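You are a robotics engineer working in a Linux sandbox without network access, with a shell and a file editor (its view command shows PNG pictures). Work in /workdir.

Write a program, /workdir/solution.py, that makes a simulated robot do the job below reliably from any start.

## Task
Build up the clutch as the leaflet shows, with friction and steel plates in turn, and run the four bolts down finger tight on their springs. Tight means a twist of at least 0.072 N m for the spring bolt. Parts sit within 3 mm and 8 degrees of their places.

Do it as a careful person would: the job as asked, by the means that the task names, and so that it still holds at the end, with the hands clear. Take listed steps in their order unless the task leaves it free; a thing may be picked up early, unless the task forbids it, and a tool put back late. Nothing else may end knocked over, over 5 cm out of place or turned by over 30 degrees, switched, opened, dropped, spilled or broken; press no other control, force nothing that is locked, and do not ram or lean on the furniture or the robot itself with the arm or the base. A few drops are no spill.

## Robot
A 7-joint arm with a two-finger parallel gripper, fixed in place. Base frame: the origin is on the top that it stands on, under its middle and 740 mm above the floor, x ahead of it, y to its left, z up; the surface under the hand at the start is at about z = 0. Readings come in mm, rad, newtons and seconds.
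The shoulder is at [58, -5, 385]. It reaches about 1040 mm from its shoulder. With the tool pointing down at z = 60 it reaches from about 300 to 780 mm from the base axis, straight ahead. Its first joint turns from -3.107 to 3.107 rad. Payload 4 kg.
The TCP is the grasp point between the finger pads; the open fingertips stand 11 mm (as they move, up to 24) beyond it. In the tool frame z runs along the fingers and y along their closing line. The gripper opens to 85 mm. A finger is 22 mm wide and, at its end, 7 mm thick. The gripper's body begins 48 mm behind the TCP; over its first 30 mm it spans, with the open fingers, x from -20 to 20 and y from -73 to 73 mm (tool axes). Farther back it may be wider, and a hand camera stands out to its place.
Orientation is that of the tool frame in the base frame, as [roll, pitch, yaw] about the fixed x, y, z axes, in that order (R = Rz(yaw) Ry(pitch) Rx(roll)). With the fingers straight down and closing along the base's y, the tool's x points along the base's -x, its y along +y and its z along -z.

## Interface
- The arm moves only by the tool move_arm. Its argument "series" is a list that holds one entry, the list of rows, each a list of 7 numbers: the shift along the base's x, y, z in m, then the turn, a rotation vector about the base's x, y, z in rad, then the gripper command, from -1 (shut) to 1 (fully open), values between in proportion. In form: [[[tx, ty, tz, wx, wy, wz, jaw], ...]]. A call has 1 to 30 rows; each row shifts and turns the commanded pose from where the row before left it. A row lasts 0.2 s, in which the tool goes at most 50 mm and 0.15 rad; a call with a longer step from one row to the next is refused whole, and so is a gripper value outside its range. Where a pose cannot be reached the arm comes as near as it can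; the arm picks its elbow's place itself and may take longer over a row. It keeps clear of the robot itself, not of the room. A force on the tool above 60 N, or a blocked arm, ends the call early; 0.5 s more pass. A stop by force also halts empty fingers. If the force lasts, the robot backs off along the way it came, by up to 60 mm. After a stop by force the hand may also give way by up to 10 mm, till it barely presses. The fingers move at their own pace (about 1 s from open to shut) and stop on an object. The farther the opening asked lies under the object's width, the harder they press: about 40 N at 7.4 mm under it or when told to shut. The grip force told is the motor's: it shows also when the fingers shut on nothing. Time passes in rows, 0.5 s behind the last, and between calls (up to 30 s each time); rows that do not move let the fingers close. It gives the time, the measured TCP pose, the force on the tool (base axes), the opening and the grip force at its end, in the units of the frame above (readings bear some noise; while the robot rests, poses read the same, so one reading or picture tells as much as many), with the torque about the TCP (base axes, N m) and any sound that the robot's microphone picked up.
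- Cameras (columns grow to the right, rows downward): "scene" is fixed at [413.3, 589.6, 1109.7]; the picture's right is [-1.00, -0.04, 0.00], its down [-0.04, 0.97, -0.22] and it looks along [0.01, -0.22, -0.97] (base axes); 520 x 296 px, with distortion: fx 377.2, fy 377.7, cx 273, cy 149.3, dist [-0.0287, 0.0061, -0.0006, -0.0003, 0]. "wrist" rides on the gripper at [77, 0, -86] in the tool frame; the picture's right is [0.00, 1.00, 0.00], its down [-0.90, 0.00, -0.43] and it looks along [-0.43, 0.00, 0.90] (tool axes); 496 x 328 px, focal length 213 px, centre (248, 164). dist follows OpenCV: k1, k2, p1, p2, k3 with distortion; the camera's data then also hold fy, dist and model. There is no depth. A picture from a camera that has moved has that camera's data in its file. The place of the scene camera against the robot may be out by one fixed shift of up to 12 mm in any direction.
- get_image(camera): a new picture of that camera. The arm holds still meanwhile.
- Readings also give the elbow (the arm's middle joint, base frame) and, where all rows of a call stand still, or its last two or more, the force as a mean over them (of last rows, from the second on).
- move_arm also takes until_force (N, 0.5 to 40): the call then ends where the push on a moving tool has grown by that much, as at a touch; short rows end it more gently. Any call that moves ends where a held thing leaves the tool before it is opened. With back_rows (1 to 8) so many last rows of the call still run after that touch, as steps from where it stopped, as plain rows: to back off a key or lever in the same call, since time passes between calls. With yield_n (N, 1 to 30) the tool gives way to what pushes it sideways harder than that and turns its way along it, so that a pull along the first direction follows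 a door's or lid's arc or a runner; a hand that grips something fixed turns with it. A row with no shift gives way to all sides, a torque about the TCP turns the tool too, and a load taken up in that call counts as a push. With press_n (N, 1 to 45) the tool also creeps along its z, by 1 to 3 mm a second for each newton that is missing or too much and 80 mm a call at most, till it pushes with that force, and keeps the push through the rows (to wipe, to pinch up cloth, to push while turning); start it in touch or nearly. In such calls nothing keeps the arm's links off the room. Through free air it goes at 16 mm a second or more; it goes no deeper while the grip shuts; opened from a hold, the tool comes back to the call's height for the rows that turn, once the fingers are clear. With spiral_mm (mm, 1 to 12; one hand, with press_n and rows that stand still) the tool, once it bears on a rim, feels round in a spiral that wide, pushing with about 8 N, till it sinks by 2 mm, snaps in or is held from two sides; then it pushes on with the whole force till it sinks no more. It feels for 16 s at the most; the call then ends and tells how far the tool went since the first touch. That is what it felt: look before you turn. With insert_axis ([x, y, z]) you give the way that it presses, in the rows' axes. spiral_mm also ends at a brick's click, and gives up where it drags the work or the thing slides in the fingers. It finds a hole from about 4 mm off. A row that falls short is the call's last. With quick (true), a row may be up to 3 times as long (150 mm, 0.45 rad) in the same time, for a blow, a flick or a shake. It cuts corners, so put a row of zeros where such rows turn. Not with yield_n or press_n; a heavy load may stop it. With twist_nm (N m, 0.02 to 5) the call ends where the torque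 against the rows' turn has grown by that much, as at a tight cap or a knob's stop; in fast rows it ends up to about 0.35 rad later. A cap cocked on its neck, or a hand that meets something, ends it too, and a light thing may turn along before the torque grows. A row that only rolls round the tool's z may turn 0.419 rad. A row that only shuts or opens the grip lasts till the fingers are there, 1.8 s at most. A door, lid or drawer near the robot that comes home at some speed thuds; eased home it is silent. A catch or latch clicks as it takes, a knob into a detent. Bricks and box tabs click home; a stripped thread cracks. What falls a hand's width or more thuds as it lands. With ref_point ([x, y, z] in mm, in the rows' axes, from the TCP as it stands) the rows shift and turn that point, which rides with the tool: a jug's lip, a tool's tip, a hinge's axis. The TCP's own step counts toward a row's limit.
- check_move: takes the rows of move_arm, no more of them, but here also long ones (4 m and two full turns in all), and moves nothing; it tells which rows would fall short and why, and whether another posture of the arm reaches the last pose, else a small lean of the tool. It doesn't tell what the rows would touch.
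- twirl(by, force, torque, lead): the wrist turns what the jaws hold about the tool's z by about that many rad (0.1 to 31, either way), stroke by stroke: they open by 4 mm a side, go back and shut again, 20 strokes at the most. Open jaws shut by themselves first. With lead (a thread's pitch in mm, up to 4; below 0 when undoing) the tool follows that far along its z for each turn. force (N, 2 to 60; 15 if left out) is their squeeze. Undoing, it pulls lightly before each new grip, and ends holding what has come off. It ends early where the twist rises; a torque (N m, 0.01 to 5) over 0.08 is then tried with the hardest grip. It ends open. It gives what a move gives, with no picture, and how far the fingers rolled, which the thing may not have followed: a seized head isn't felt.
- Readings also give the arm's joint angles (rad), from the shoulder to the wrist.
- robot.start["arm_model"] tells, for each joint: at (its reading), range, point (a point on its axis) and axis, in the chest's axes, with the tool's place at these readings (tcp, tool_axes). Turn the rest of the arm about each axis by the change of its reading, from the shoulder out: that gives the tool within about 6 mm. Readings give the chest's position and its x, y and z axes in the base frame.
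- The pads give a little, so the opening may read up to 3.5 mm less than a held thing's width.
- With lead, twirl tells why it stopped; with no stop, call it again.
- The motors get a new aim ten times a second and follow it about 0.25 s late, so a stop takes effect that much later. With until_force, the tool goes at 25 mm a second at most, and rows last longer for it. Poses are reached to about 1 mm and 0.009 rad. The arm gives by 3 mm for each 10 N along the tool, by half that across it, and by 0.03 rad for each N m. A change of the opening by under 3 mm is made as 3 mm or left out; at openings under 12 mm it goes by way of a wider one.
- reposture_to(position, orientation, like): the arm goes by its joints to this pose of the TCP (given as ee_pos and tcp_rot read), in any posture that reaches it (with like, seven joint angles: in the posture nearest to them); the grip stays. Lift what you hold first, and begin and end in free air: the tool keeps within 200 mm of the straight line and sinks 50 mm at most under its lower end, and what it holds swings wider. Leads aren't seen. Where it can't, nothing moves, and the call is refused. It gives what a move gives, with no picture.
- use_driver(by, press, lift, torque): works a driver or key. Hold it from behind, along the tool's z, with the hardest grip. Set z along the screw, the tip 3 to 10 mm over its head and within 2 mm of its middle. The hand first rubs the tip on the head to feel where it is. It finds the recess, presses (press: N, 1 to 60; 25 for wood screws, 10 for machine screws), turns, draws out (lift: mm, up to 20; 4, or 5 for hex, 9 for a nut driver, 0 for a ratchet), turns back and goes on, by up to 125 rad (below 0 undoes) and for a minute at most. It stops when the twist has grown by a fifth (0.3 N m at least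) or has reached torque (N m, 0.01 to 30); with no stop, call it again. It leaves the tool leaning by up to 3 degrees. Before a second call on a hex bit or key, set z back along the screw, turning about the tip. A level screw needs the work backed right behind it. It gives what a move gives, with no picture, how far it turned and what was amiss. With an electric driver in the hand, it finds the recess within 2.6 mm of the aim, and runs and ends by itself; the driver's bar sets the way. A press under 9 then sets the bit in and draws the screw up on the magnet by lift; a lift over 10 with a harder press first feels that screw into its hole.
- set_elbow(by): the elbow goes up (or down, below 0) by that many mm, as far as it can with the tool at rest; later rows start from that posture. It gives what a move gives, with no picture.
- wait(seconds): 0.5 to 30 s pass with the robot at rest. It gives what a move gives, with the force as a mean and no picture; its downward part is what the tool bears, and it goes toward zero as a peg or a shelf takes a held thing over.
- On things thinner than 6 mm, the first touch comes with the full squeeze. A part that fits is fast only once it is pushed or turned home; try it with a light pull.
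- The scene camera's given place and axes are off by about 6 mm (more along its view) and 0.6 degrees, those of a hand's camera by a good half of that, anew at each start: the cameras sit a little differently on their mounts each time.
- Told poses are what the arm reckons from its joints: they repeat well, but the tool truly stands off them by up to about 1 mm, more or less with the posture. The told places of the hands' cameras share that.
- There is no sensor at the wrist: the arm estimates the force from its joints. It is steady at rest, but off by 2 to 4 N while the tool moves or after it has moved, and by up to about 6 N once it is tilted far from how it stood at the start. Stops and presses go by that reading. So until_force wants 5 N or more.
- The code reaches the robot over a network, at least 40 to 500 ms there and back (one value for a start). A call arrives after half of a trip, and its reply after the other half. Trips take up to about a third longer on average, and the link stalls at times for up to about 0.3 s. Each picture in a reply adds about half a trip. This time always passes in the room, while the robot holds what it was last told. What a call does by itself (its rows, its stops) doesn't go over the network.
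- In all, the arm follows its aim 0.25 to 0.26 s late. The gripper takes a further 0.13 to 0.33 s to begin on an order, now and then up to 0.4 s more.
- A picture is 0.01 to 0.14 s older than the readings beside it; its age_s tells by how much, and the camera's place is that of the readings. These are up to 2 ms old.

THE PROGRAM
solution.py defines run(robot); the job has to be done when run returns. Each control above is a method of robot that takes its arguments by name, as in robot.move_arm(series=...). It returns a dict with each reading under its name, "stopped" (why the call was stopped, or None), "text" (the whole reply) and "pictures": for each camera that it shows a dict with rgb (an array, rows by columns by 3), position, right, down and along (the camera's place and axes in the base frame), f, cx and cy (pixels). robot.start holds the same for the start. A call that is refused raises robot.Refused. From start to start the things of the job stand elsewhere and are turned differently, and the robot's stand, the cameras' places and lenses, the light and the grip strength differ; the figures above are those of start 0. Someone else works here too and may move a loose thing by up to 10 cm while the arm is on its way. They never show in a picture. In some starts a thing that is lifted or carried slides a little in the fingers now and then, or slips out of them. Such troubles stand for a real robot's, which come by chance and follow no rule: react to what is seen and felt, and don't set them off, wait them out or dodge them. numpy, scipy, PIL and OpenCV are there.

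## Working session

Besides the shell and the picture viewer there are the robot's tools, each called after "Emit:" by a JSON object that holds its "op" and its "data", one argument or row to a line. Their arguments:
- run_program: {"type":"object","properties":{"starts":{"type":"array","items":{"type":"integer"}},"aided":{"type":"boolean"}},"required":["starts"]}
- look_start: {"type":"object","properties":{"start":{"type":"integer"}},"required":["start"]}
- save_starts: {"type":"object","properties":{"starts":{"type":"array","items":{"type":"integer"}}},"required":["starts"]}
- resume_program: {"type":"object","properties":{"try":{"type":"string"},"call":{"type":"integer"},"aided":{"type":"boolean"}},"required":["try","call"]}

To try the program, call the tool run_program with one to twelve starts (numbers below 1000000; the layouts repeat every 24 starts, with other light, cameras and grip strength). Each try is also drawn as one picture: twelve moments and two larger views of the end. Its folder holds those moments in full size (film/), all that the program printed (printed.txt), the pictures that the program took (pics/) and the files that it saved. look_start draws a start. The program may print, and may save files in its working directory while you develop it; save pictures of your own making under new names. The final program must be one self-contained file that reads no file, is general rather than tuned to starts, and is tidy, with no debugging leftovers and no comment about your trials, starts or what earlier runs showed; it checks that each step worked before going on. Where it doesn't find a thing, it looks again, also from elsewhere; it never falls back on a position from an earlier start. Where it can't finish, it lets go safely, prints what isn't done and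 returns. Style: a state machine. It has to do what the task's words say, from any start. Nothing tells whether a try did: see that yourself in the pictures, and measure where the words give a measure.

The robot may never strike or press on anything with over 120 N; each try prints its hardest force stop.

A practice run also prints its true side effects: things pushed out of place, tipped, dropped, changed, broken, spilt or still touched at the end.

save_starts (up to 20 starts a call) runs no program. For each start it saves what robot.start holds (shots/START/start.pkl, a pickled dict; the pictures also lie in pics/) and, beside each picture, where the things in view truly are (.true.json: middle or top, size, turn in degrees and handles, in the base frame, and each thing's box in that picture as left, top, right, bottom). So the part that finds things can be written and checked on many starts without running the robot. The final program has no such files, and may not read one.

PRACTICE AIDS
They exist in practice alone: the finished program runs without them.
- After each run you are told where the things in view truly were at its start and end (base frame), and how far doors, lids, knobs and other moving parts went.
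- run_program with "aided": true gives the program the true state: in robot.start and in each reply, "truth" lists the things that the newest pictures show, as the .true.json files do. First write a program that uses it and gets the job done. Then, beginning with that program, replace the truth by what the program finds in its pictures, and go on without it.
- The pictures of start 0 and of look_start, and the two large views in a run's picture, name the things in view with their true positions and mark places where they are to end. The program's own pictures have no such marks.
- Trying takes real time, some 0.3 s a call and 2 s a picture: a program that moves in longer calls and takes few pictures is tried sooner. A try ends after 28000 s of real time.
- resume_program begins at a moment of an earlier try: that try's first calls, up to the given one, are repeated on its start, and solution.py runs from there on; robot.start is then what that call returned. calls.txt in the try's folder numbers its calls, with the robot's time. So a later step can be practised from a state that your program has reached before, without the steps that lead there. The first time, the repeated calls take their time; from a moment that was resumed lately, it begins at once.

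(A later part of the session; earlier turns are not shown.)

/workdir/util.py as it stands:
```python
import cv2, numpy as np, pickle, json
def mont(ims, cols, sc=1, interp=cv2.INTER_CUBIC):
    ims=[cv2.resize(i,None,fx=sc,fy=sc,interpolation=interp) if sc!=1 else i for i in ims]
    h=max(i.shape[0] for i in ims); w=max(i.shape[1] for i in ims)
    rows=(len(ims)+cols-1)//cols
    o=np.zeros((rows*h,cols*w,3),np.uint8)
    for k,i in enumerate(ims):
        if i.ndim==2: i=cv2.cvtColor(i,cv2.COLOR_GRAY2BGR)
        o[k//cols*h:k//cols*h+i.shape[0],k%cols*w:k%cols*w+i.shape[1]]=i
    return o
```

View /workdir/v/a.png

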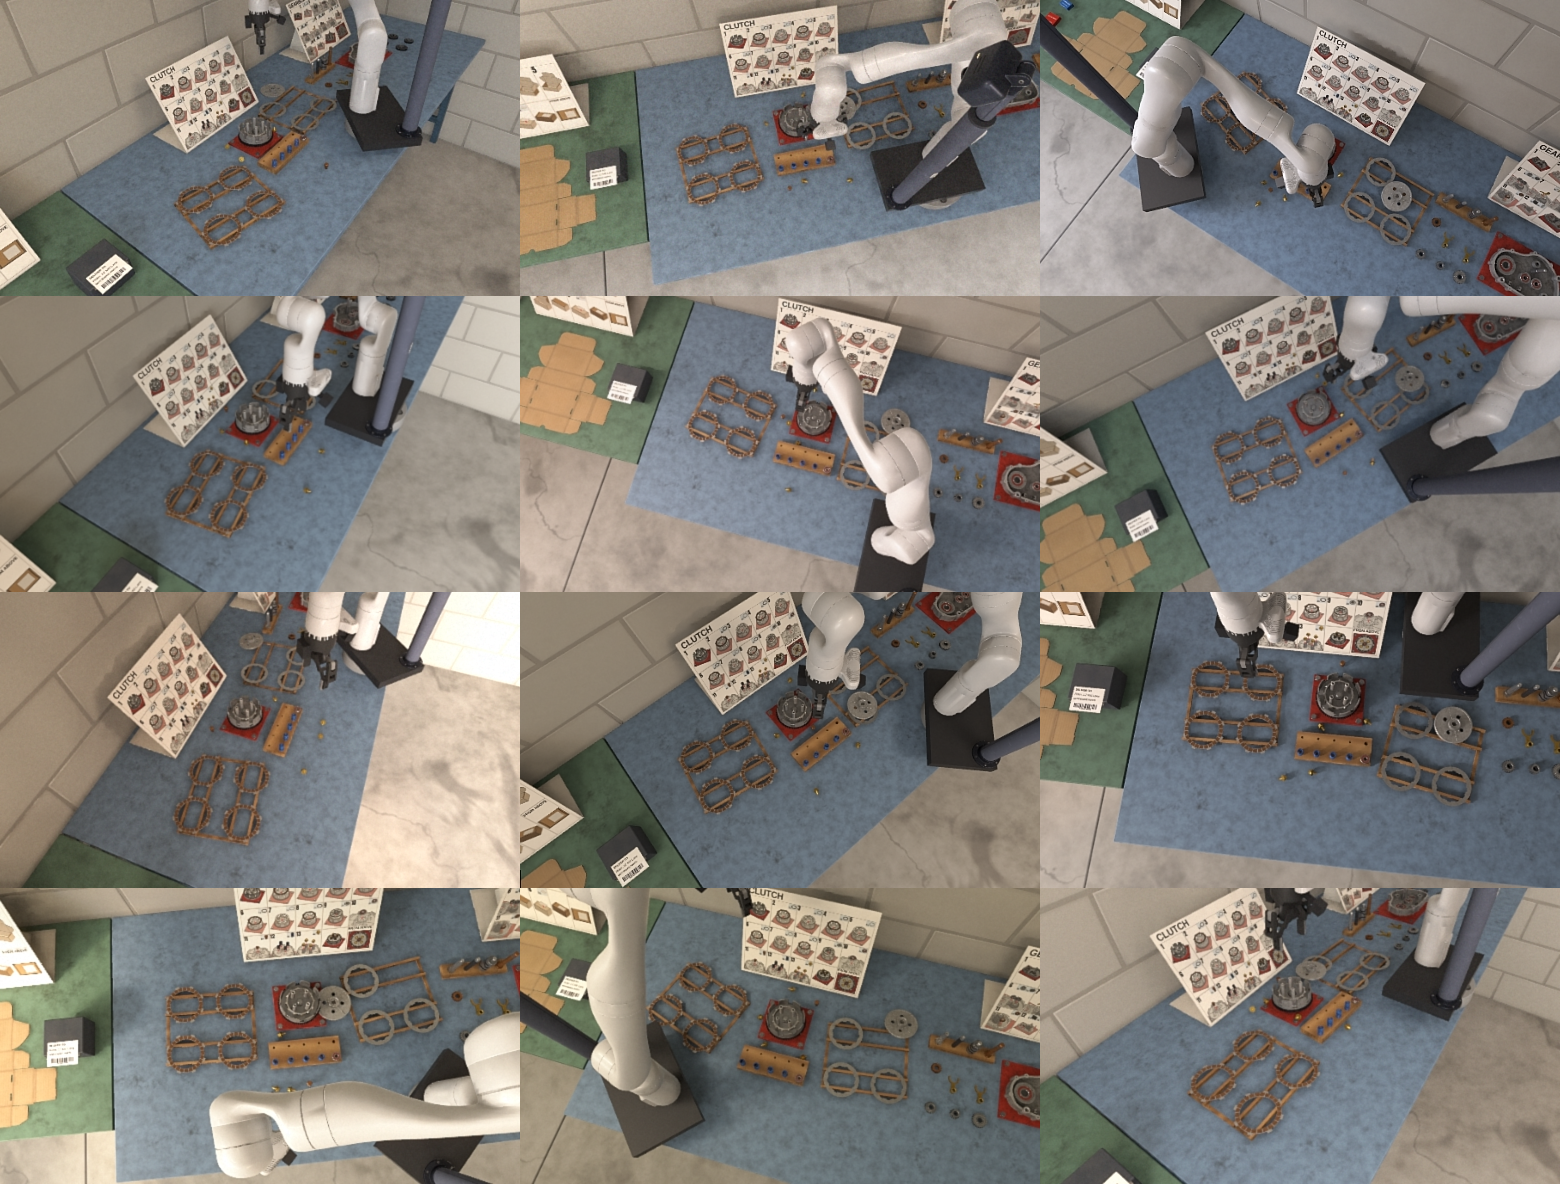

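```bash
cd /workdir; cat >> util.py <<'E'
def ray(cam,u,v):
    x=(u-cam['cx'])/cam['f']; y=(v-cam['cy'])/cam.get('fy',cam['f'])
    if 'dist' in cam:
        p=cv2.undistortPoints(np.array([[[x,y]]],float),np.eye(3),np.array(cam['dist'],float))[0,0]; x,y=p
    return np.array(cam['along'])+x*np.array(cam['right'])+y*np.array(cam['down'])
def onplane(cam,u,v,z):
    r=ray(cam,u,v); p=np.array(cam['position']); return p+r*(z-p[2])/r[2]
def proj(cam,P):
    P=np.asarray(P,float); d=P-np.array(cam['position'])
    z=d@np.array(cam['along']); x=d@np.array(cam['right'])/z; y=d@np.array(cam['down'])/z
    if 'dist' in cam:
        k1,k2,p1,p2,k3=cam['dist']; r2=x*x+y*y; g=1+r2*(k1+r2*(k2+r2*k3))
        x,y=x*g+2*p1*x*y+p2*(r2+2*x*x), y*g+p1*(r2+2*y*y)+2*p2*x*y
    return np.stack([cam['cx']+cam['f']*x,cam['cy']+cam.get('fy',cam['f'])*y],-1)
def ortho(cam,c,z,half,res,img=None):
    n=int(2*half/res); g=(np.arange(n)-(n-1)/2)*res
    X,Y=np.meshgrid(c[0]+g,c[1]-g)
    uv=proj(cam,np.stack([X,Y,np.full_like(X,z)],-1)).astype(np.float32)
    return cv2.remap(cam['rgb'] if img is None else img,uv[...,0],uv[...,1],cv2.INTER_CUBIC)
E
python3 -c "
from util import *
for s,pts in [(0,[(287,110),(232,62),(367,68)]),(7,[(283,114),(222,66),(353,79)])]:
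    d=pickle.load(open(f'shots/{s}/start.pkl','rb')); c=d['pictures']['scene']
    for u,v in pts: print(s,onplane(c,u,v,0),onplane(c,u,v,40))
"
cat > solution.py <<'E'
import numpy as np, cv2, pickle, time
from scipy.spatial.transform import Rotation as Rot
def Rof(r): return Rot.from_euler('xyz',r['tcp_rot']).as_matrix()
def down(yaw): return Rot.from_euler('xyz',[np.pi,0,np.pi+yaw]).as_matrix()
def run(robot):
    st={'p':np.array(robot.start['ee_pos'],float),'R':Rof(robot.start)}
    def go(p,R,jaw=1):
        p=np.array(p,float); d=p-st['p']; w=Rot.from_matrix(R@st['R'].T).as_rotvec()
        n=int(max(1,np.ceil(np.linalg.norm(d)/40),np.ceil(np.linalg.norm(w)/.14)))
        rows=[[*(d/n/1000),*(w/n),jaw]]*n
        t=time.time()
        while rows:
            r=robot.move_arm(series=[rows[:30]]); rows=rows[30:]
        st['p']=p; st['R']=R
        print(time.time()-t,r['text'],list(r.keys()),list(r['pictures'].keys()))
        return r
    def look(c,dist,yaw,tilt=0,jaw=1):
        # camera axis through c, tilt from vertical
        R=Rot.from_rotvec([0,0,yaw]).as_matrix()@Rot.from_rotvec([0,0.447-tilt,0]).as_matrix()@down(0)
        al=R@np.array([-0.432,0,0.902]); cam=np.array(c)-al*dist
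        go(cam-R@np.array([77,0,-86]),R,jaw)
        r=robot.get_image(camera='wrist'); print(r['text'])
    print([m for m in dir(robot) if not m.startswith('_')])
    look([430,230,0],400,0)
    look([360,230,0],350,0)
    look([400,215,50],190,0)
    look([400,215,50],170,0,0.447)
    look([400,215,50],170,-1.57,0.447)
    look([400,215,50],170,-1.57,0.9)
    look([400,215,50],300,-1.57,0.9)
    look([400,0,110],260,-1.57,0.75)
    look([480,0,110],200,-1.57,0.75)
    look([330,0,110],200,-1.57,0.75)
E
```

```text
0 [384.76081823 208.5123688    0.        ] [385.78953524 222.248969    40.        ]
0 [565.07313963  54.36207008   0.        ] [559.60235872  73.65513776  40.        ]
0 [134.24821665  57.93471417   0.        ] [144.30685532  77.0990031   40.        ]
7 [406.62809233 388.99705101   0.        ] [406.96632881 373.58083392  40.        ]
7 [195.68073499 535.08157054   0.        ] [203.71426951 514.33623281  40.        ]
7 [619.39238427 529.54604174   0.        ] [611.96904148 509.00263848  40.        ]
```

```bash
cd /workdir; python3 - <<'E'
s=open('solution.py').read()
i=s.index("    look([430,230,0],400,0)")
s=s[:i]+"""    look([430,230,0],430,0)
    look([386,215,50],190,0)
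    look([386,215,50],170,0,0.447)
    look([386,215,50],170,-1.57,0.447)
    look([386,215,50],200,-1.57,0.9)
    look([386,215,50],300,-1.57,0.9)
    look([350,-10,130],280,-1.57,0.75)
    look([470,-10,110],190,-1.57,0.75)
    look([350,-10,110],190,-1.57,0.75)
    look([240,-10,110],190,-1.57,0.75)
    look([350,-10,130],280,-1.57,0.75)
    look([440,380,30],300,-1.57,0.447)
    look([440,380,30],180,-1.57,0.6)
    look([320,380,30],160,-1.57,0.6)
    look([320,380,30],250,-1.57,0.447)
    look([193,429,13],170,-1.57,0.2)
    look([18,405,20],170,0,0.2)
    look([300,400,20],300,0,0.447)
    look([622,192,14],170,0,0.2)
    look([512,299,12],150,0,0.447)
    look([581,543,12],150,0,0.447)
"""
open('solution.py','w').write(s)
E
```

```text
(no output)
```

Emit:
{"op": "run_program", "data": {
  "starts": [0],
  "aided": true
}}

```text
start 0: the program ran to its end; ended at 47 s after 42 calls; force stops 0; side effects: none; picture: runs/004_start0/film.png
truly, at the start (base frame, mm): friction plate middle [780.0, 346.0, 14.0], turned -158.0 degrees; steel plate middle [193.0, 429.0, 13.0], turned -176.0 degrees; friction plate middle [624.0, 348.0, 14.0], turned -158.0 degrees; steel plate middle [46.0, 447.0, 18.0], turned -155.0 degrees; friction plate middle [778.0, 190.0, 14.0], turned -158.0 degrees; steel plate middle [173.0, 274.0, 13.0], turned -132.0 degrees; friction plate middle [622.0, 192.0, 14.0], turned -158.0 degrees; clutch pressure plate middle [18.0, 405.0, 21.0], turned 125.0 degrees; release bearing middle [292.0, 399.0, 24.0], turned -175.0 degrees; lifter pin middle [512.0, 299.0, 12.0], turned -117.0 degrees; clutch spring middle [475.0, 414.0, 34.0], turned -175.0 degrees; clutch spring middle [429.0, 410.0, 34.0], turned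 -175.0 degrees; clutch spring middle [383.0, 406.0, 34.0], turned -175.0 degrees; clutch spring middle [338.0, 402.0, 34.0], turned -175.0 degrees; spring bolt middle [581.0, 543.0, 10.0], turned -14.0 degrees; spring bolt middle [402.0, 103.0, 10.0], turned -148.0 degrees
truly, at the end (base frame, mm): friction plate middle [780.0, 346.0, 14.0], turned -158.0 degrees; steel plate middle [193.0, 429.0, 13.0], turned -176.0 degrees; friction plate middle [624.0, 348.0, 14.0], turned -158.0 degrees; steel plate middle [46.0, 447.0, 18.0], turned -155.0 degrees; friction plate middle [778.0, 190.0, 14.0], turned -158.0 degrees; steel plate middle [173.0, 274.0, 13.0], turned -132.0 degrees; friction plate middle [622.0, 192.0, 14.0], turned -158.0 degrees; clutch pressure plate middle [18.0, 405.0, 21.0], turned 125.0 degrees; release bearing middle [292.0, 399.0, 24.0], turned -175.0 degrees; clutch spring middle [475.0, 414.0, 34.0], turned -175.0 degrees; clutch spring middle [429.0, 410.0, 34.0], turned -175.0 degrees; clutch spring middle [383.0, 406.0, 34.0], turned -175.0 degrees; clutch spring middle [338.0, 402.0, 34.0], turned -175.0 degrees; spring bolt middle [581.0, 543.0, 10.0], turned -14.0 degrees; spring block middle [385.0, 383.0, 14.0], turned -175.0 degrees; friction plate rest middle [701.0, 269.0, 6.0], turned 179.0 degrees
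aken
2.7848479747772217 time: 41.6
ee_pos: [642.8, 193.1, 80.3]
tcp_rot: [3.14, -0.248, -3.14]
contact_force: [0.5, 0.1, 1.5]
moment: [-0.14, -0.03, 0.04]
grip_width: 85.1
grasp_force: 0.0
joint angles: [0.016, 1.466, -1.147, 0.717, 1.021, 1.573, 2.485]
elbow: [477.9, -3.1, 434.9]
joints allow a turn about the tool's z of: [5.934, -0.524]
chest position: [0.2, -0.2, 384.7]
chest axes: [[1.0, 0.0, 0.0], [0.0, 1.0, 0.0], [0.0, 0.0, 1.0]]
hardest press of base, trunk or arm so far: 43 N ['stopped', 'text', 'time', 'ee_pos', 'tcp_rot', 'contact_force', 'moment', 'grip_width', 'grasp_force', 'joint angles', 'elbow', "joints allow a turn about the tool's z of", 'chest position', 'chest axes', 'hardest press of base, trunk or arm so far', 'truth', 'pictures'] []
taken
1.5922319889068604 time: 44.0
ee_pos: [525.7, 300.0, 61.8]
tcp_rot: [3.141, -0.002, 3.138]
contact_force: [-0.4, -0.5, 2.5]
moment: [0.08, -0.09, 0.07]
grip_width: 85.1
grasp_force: 0.1
joint angles: [0.061, 1.325, -1.096, 1.426, 1.23, 1.155, 1.784]
elbow: [467.1, 16.0, 493.0]
joints allow a turn about the tool's z of: [6.283, -1.222]
chest position: [0.2, -0.2, 384.7]
chest axes: [[1.0, 0.0, 0.0], [0.0, 1.0, 0.0], [0.0, 0.0, 1.0]]
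hardest press of base, trunk or arm so far: 43 N ['stopped', 'text', 'time', 'ee_pos', 'tcp_rot', 'contact_force', 'moment', 'grip_width', 'grasp_force', 'joint angles', 'elbow', "joints allow a turn about the tool's z of", 'chest position', 'chest axes', 'hardest press of base, trunk or arm so far', 'truth', 'pictures'] []
taken
2.2390952110290527 time: 46.6
ee_pos: [585.8, 514.9, 62.3]
tcp_rot: [3.138, 0.002, 3.141]
contact_force: [-0.4, -1.5, 1.0]
moment: [0.24, -0.16, 0.01]
grip_width: 85.1
grasp_force: 0.0
joint angles: [0.771, 1.599, -1.096, 0.03, 1.098, 1.527, 2.344]
elbow: [368.1, 287.0, 378.9]
out of reach, approached as far as the arm can: row 7 (row 7: joint 4 at its end (1 is at the shoulder); short by 31.0 mm and 0.0 rad)
joints allow a turn about the tool's z of: [5.236, -0.698]
chest position: [0.2, -0.2, 384.7]
chest axes: [[1.0, 0.0001, 0.0], [-0.0001, 1.0, 0.0], [0.0, 0.0, 1.0]]
hardest press of base, trunk or arm so far: 43 N ['stopped', 'text', 'time', 'ee_pos', 'tcp_rot', 'contact_force', 'moment', 'grip_width', 'grasp_force', 'joint angles', 'elbow', 'out of reach, approached as far as the arm can', "joints allow a turn about the tool's z of", 'chest position', 'chest axes', 'hardest press of base, trunk or arm so far', 'truth', 'pictures'] []
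taken
```

```bash
cd /workdir; ls runs/004_start0 runs/004_start0/pics; cat runs/004_start0/calls.txt | head; grep -n -E "hardest|out of|stopped:|^[0-9.]+ time" runs/004_start0/printed.txt | cut -c1-120 | head -60; head -c 1500 runs/004_start0/printed.txt
```

```text
runs/004_start0:
calls.txt
film
film.png
pics
printed.txt
solution.py

runs/004_start0/pics:
000_scene.json
000_scene.png
000_wrist.json
000_wrist.png
002_wrist.json
002_wrist.png
004_wrist.json
004_wrist.png
006_wrist.json
006_wrist.png
009_wrist.json
009_wrist.png
011_wrist.json
011_wrist.png
013_wrist.json
013_wrist.png
016_wrist.json
016_wrist.png
018_wrist.json
018_wrist.png
020_wrist.json
020_wrist.png
023_wrist.json
023_wrist.png
025_wrist.json
025_wrist.png
027_wrist.json
027_wrist.png
030_wrist.json
030_wrist.png
032_wrist.json
032_wrist.png
034_wrist.json
034_wrist.png
037_wrist.json
037_wrist.png
039_wrist.json
039_wrist.png
042_wrist.json
042_wrist.png
044_wrist.json
044_wrist.png
047_wrist.json
047_wrist.png
049_wrist.json
049_wrist.png
1 1.4 s move_arm
2 1.5 s get_image
3 3.1 s move_arm
4 3.2 s get_image
5 4.6 s move_arm
6 4.7 s get_image
7 7.7 s move_arm
8 7.8 s get_image
9 9.2 s move_arm
10 9.3 s get_image
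2:1.0963714122772217 time: 1.4
15:1.2119507789611816 time: 3.1
28:1.137990951538086 time: 4.6
41:2.1688075065612793 time: 7.7
54:1.152989387512207 time: 9.2
67:0.9997522830963135 time: 10.6
80:1.6239871978759766 time: 12.8
93:1.5229671001434326 time: 15.1
106:1.5077669620513916 time: 17.2
119:2.9152281284332275 time: 21.1
132:hardest press of base, trunk or arm so far: 43 N ['stopped', 'text', 'time', 'ee_pos', 'tcp_rot', 'contact_force', '
134:1.09395432472229 time: 22.6
146:hardest press of base, trunk or arm so far: 43 N ['stopped', 'text', 'time', 'ee_pos', 'tcp_rot', 'contact_force', '
148:2.0784080028533936 time: 25.5
160:hardest press of base, trunk or arm so far: 43 N ['stopped', 'text', 'time', 'ee_pos', 'tcp_rot', 'contact_force', '
162:1.0101954936981201 time: 26.8
174:hardest press of base, trunk or arm so far: 43 N ['stopped', 'text', 'time', 'ee_pos', 'tcp_rot', 'contact_force', '
176:1.335684061050415 time: 28.5
188:hardest press of base, trunk or arm so far: 43 N ['stopped', 'text', 'time', 'ee_pos', 'tcp_rot', 'contact_force', '
190:1.1913692951202393 time: 29.9
202:hardest press of base, trunk or arm so far: 43 N ['stopped', 'text', 'time', 'ee_pos', 'tcp_rot', 'contact_force', '
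204:1.5735468864440918 time: 31.8
216:hardest press of base, trunk or arm so far: 43 N ['stopped', 'text', 'time', 'ee_pos', 'tcp_rot', 'contact_force', '
218:2.1940951347351074 time: 34.9
230:hardest press of base, trunk or arm so far: 43 N ['stopped', 'text', 'time', 'ee_pos', 'tcp_rot', 'contact_force', '
232:2.0867133140563965 time: 37.8
244:hardest press of base, trunk or arm so far: 43 N ['stopped', 'text', 'time', 'ee_pos', 'tcp_rot', 'contact_force', '
246:2.7848479747772217 time: 41.6
258:hardest press of base, trunk or arm so far: 43 N ['stopped', 'text', 'time', 'ee_pos', 'tcp_rot', 'contact_force', '
260:1.5922319889068604 time: 44.0
272:hardest press of base, trunk or arm so far: 43 N ['stopped', 'text', 'time', 'ee_pos', 'tcp_rot', 'contact_force', '
274:2.2390952110290527 time: 46.6
283:out of reach, approached as far as the arm can: row 7 (row 7: joint 4 at its end (1 is at the shoulder); short by 31
287:hardest press of base, trunk or arm so far: 43 N ['stopped', 'text', 'time', 'ee_pos', 'tcp_rot', 'contact_force', '
['Refused', 'start']
1.0963714122772217 time: 1.4
ee_pos: [462.7, 229.7, 319.5]
tcp_rot: [-3.133, -0.443, 3.136]
contact_force: [1.2, -0.6, 1.2]
moment: [-0.07, 0.16, 0.05]
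grip_width: 85.1
grasp_force: 0.0
joint angles: [0.068, 0.864, -0.77, 1.122, 0.272, 1.688, 2.388]
elbow: [376.8, 14.0, 662.0]
joints allow a turn about the tool's z of: [6.283, -1.047]
chest position: [0.2, -0.2, 384.7]
chest axes: [[1.0, 0.0, 0.0], [0.0, 1.0, 0.0], [0.0, 0.0, 1.0]] ['stopped', 'text', 'time', 'ee_pos', 'tcp_rot', 'contact_force', 'moment', 'grip_width', 'grasp_force', 'joint angles', 'elbow', "joints allow a turn about the tool's z of", 'chest position', 'chest axes', 'truth', 'pictures'] []
taken
1.2119507789611816 time: 3.1
ee_pos: [418.4, 215.2, 129.6]
tcp_rot: [3.142, -0.45, 3.14]
contact_force: [-0.3, 0.6, 1.7]
moment: [-0.1, -0.23, 0.11]
grip_width: 85.1
grasp_force: 0.0
joint angles: [0.028, 1.042, -0.702, 1.501, 0.387, 1.185, 2.354]
elbow: [421.1, 4.0, 600.0]
joints allow a turn about the tool's z of: [6.283, -1.222]
chest position: [0.2, -0.2, 384.7]
chest axes: [[1.0, 0.0, 0.0], [0.0, 1.0, 0.0], [0.0, 0.0, 1.0]] ['stopped', 'text', 'time', 'ee_pos', 'tcp_rot', 'contact_force', 'moment', 'grip_width', 'grasp_force', 'joint angles', 'elbow', "joints allow a turn about the tool's z of", 'chest position', 'chest axes', 'truth', 'pictures'] []
taken
1.137990951538086 time: 4.6
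ee_pos: [389.8, 215.1, 117.5]
tcp_rot: [3.141, 0.0, 3.137]
contact_force: [1.0, 0.5, 2.9]
moment: [-0.13, 0.
```

View /workdir/runs/004_start0/film.png

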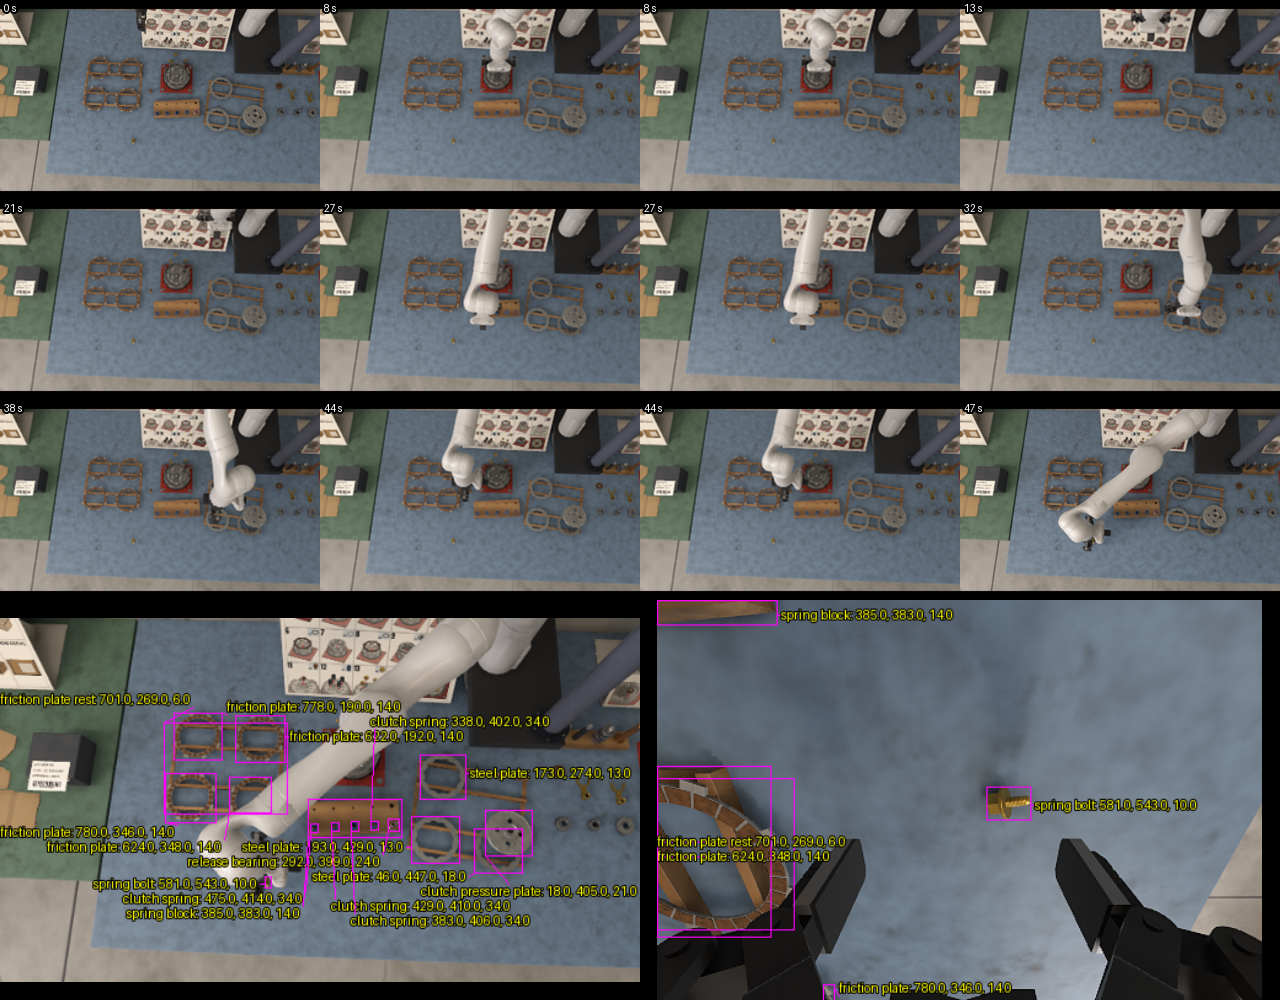

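```bash
cd /workdir; python3 -c "
from util import *
import glob
f=sorted(glob.glob('runs/004_start0/pics/*_wrist.png'))[1:]
ims=[cv2.imread(x) for x in f]
cv2.imwrite('v/a.png',mont([ims[i] for i in (6,7,8,9)],2,2))
cv2.imwrite('v/b.png',mont([ims[i][:260,100:400] for i in (1,2,3,4)],2,3))
"; sed -n 119,132p runs/004_start0/printed.txt | cut -c1-200
```

```text
2.9152281284332275 time: 21.1
ee_pos: [241.0, 20.8, 189.2]
tcp_rot: [3.136, 0.304, 1.574]
contact_force: [0.3, 0.1, 1.0]
moment: [0.06, 0.0, 0.06]
grip_width: 85.1
grasp_force: 0.1
joint angles: [-0.255, 0.574, -1.115, 2.534, 0.988, 0.901, -0.129]
elbow: [273.9, -65.1, 740.8]
joints allow a turn about the tool's z of: [3.142, -3.84]
the upper arm leant on something, up to 44 N
chest position: [0.2, -0.2, 384.7]
chest axes: [[1.0, 0.0, 0.0], [0.0, 1.0, 0.0], [0.0, 0.0, 1.0]]
hardest press of base, trunk or arm so far: 43 N ['stopped', 'text', 'time', 'ee_pos', 'tcp_rot', 'contact_force', 'moment', 'grip_width', 'grasp_force', 'joint angles', 'elbow', "joints allow a turn 
```

View /workdir/v/a.png

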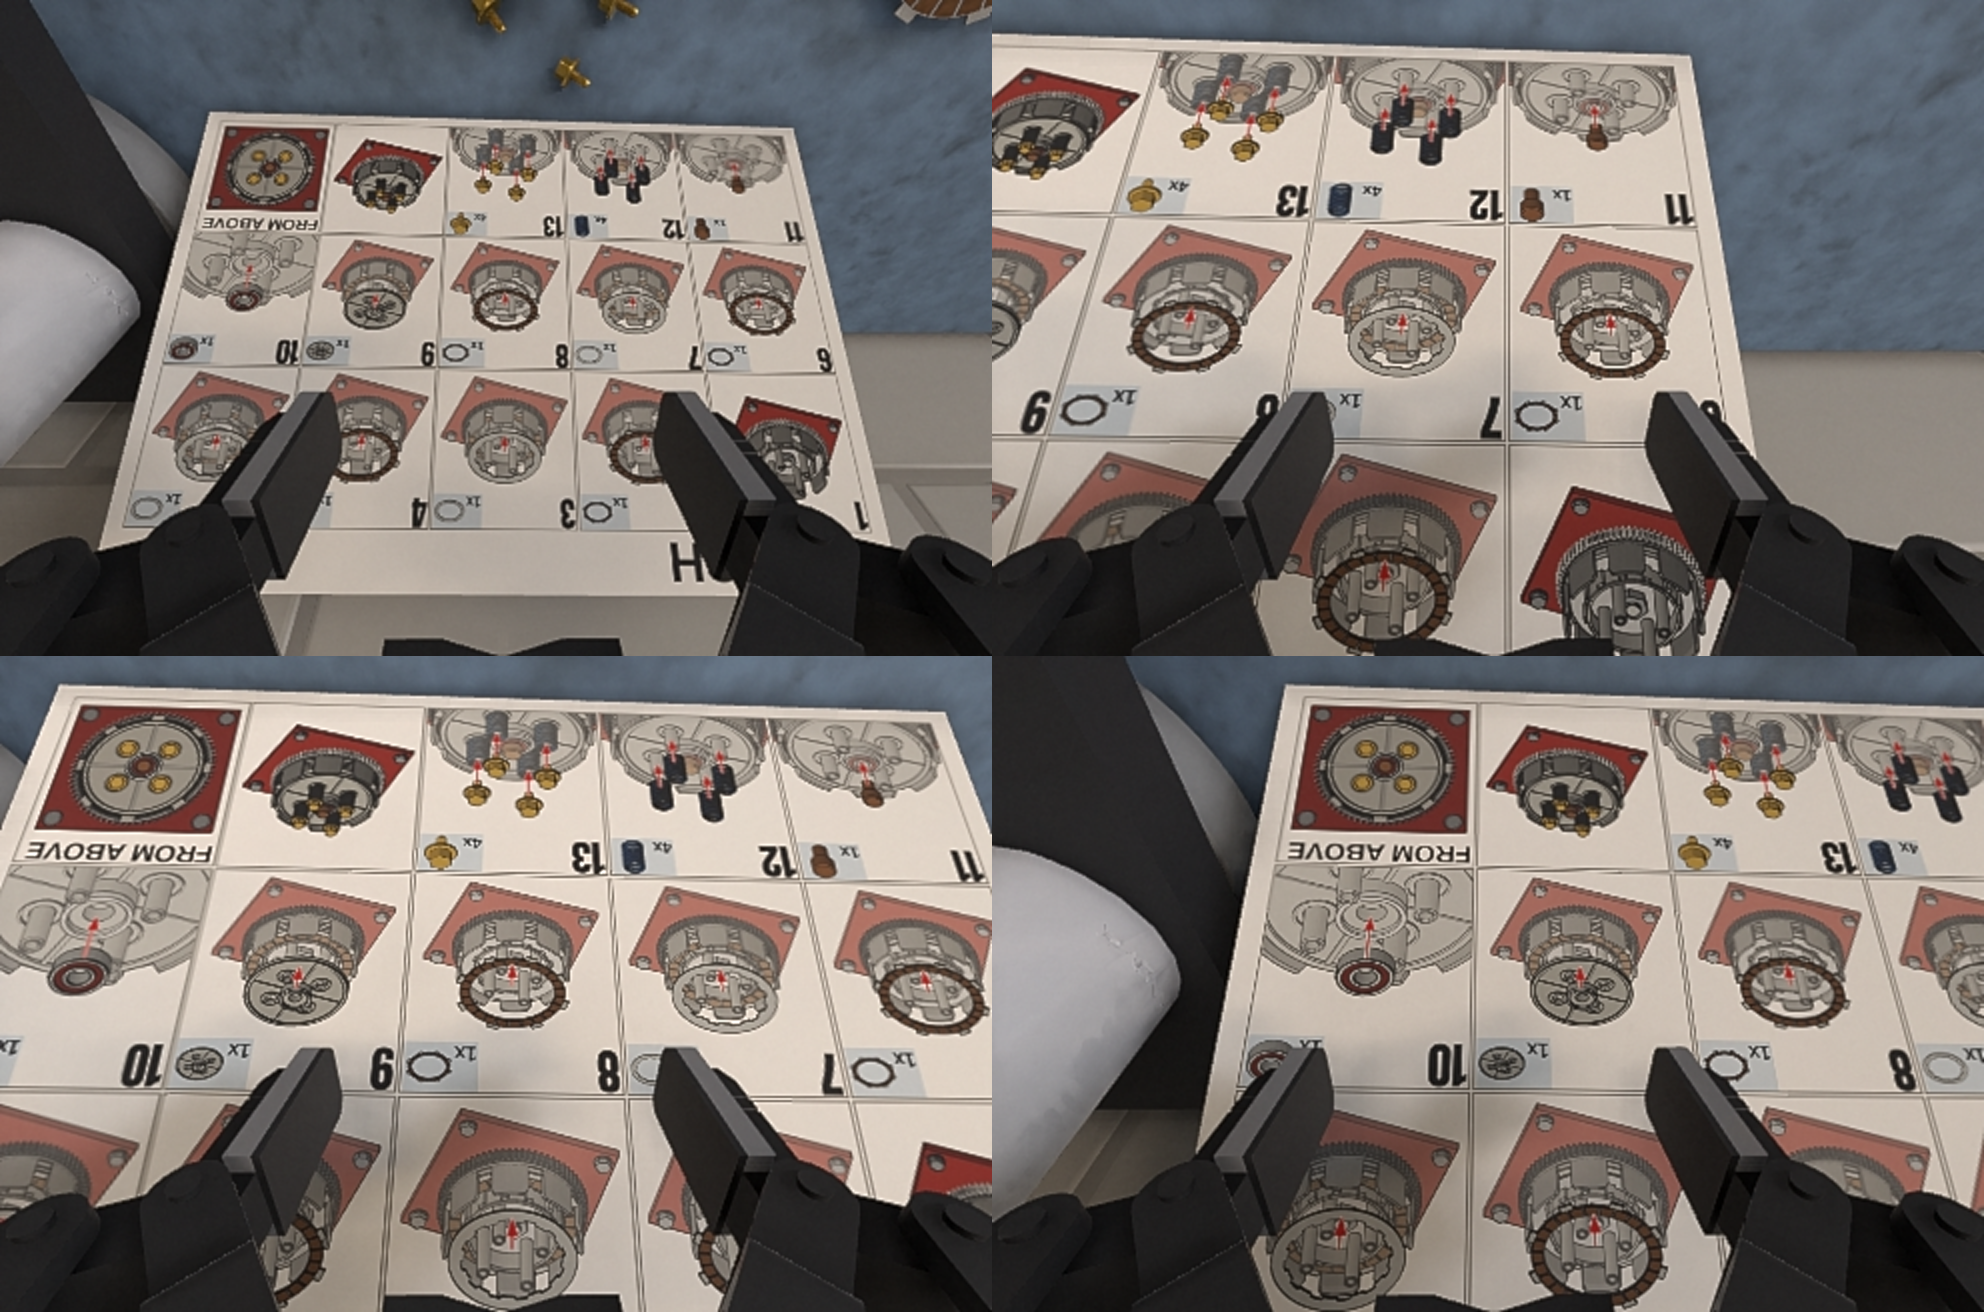

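View /workdir/v/b.png

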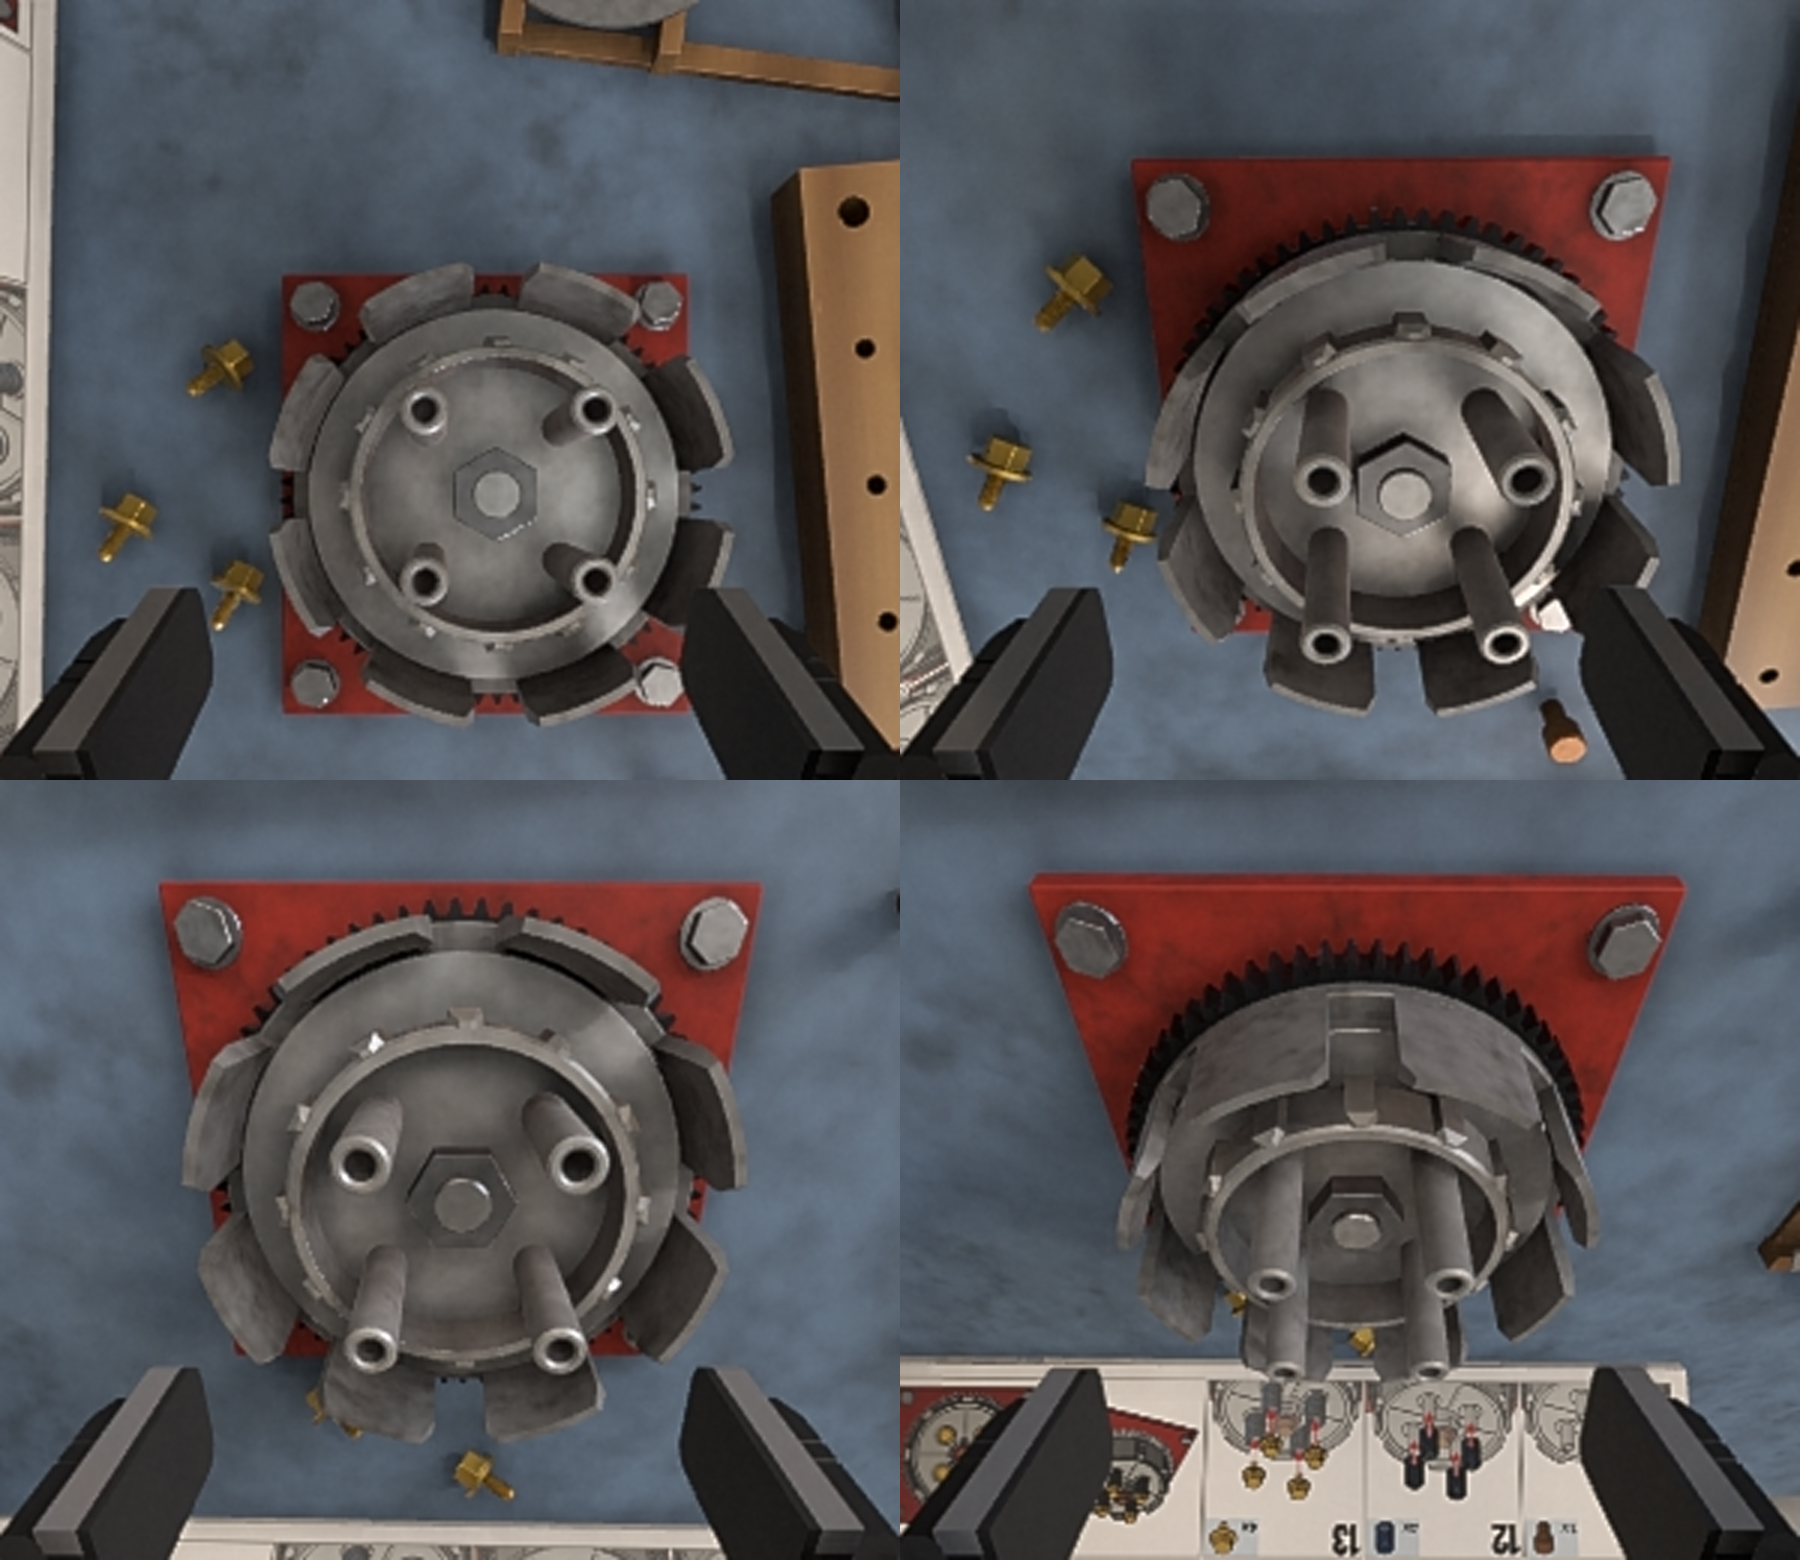

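```bash
cd /workdir; python3 -c "
from util import *
import glob
f=sorted(glob.glob('runs/004_start0/pics/*_wrist.png'))[1:]
ims=[cv2.imread(x) for x in f]
cv2.imwrite('v/a.png',mont([ims[i][20:270,90:400] for i in (12,13,15,16,18,19)],3,2))
a=cv2.rotate(ims[8][20:200,30:460],cv2.ROTATE_180)
cv2.imwrite('v/b.png',cv2.resize(a,None,fx=4,fy=4,interpolation=cv2.INTER_CUBIC))
"
```

```text
(no output)
```

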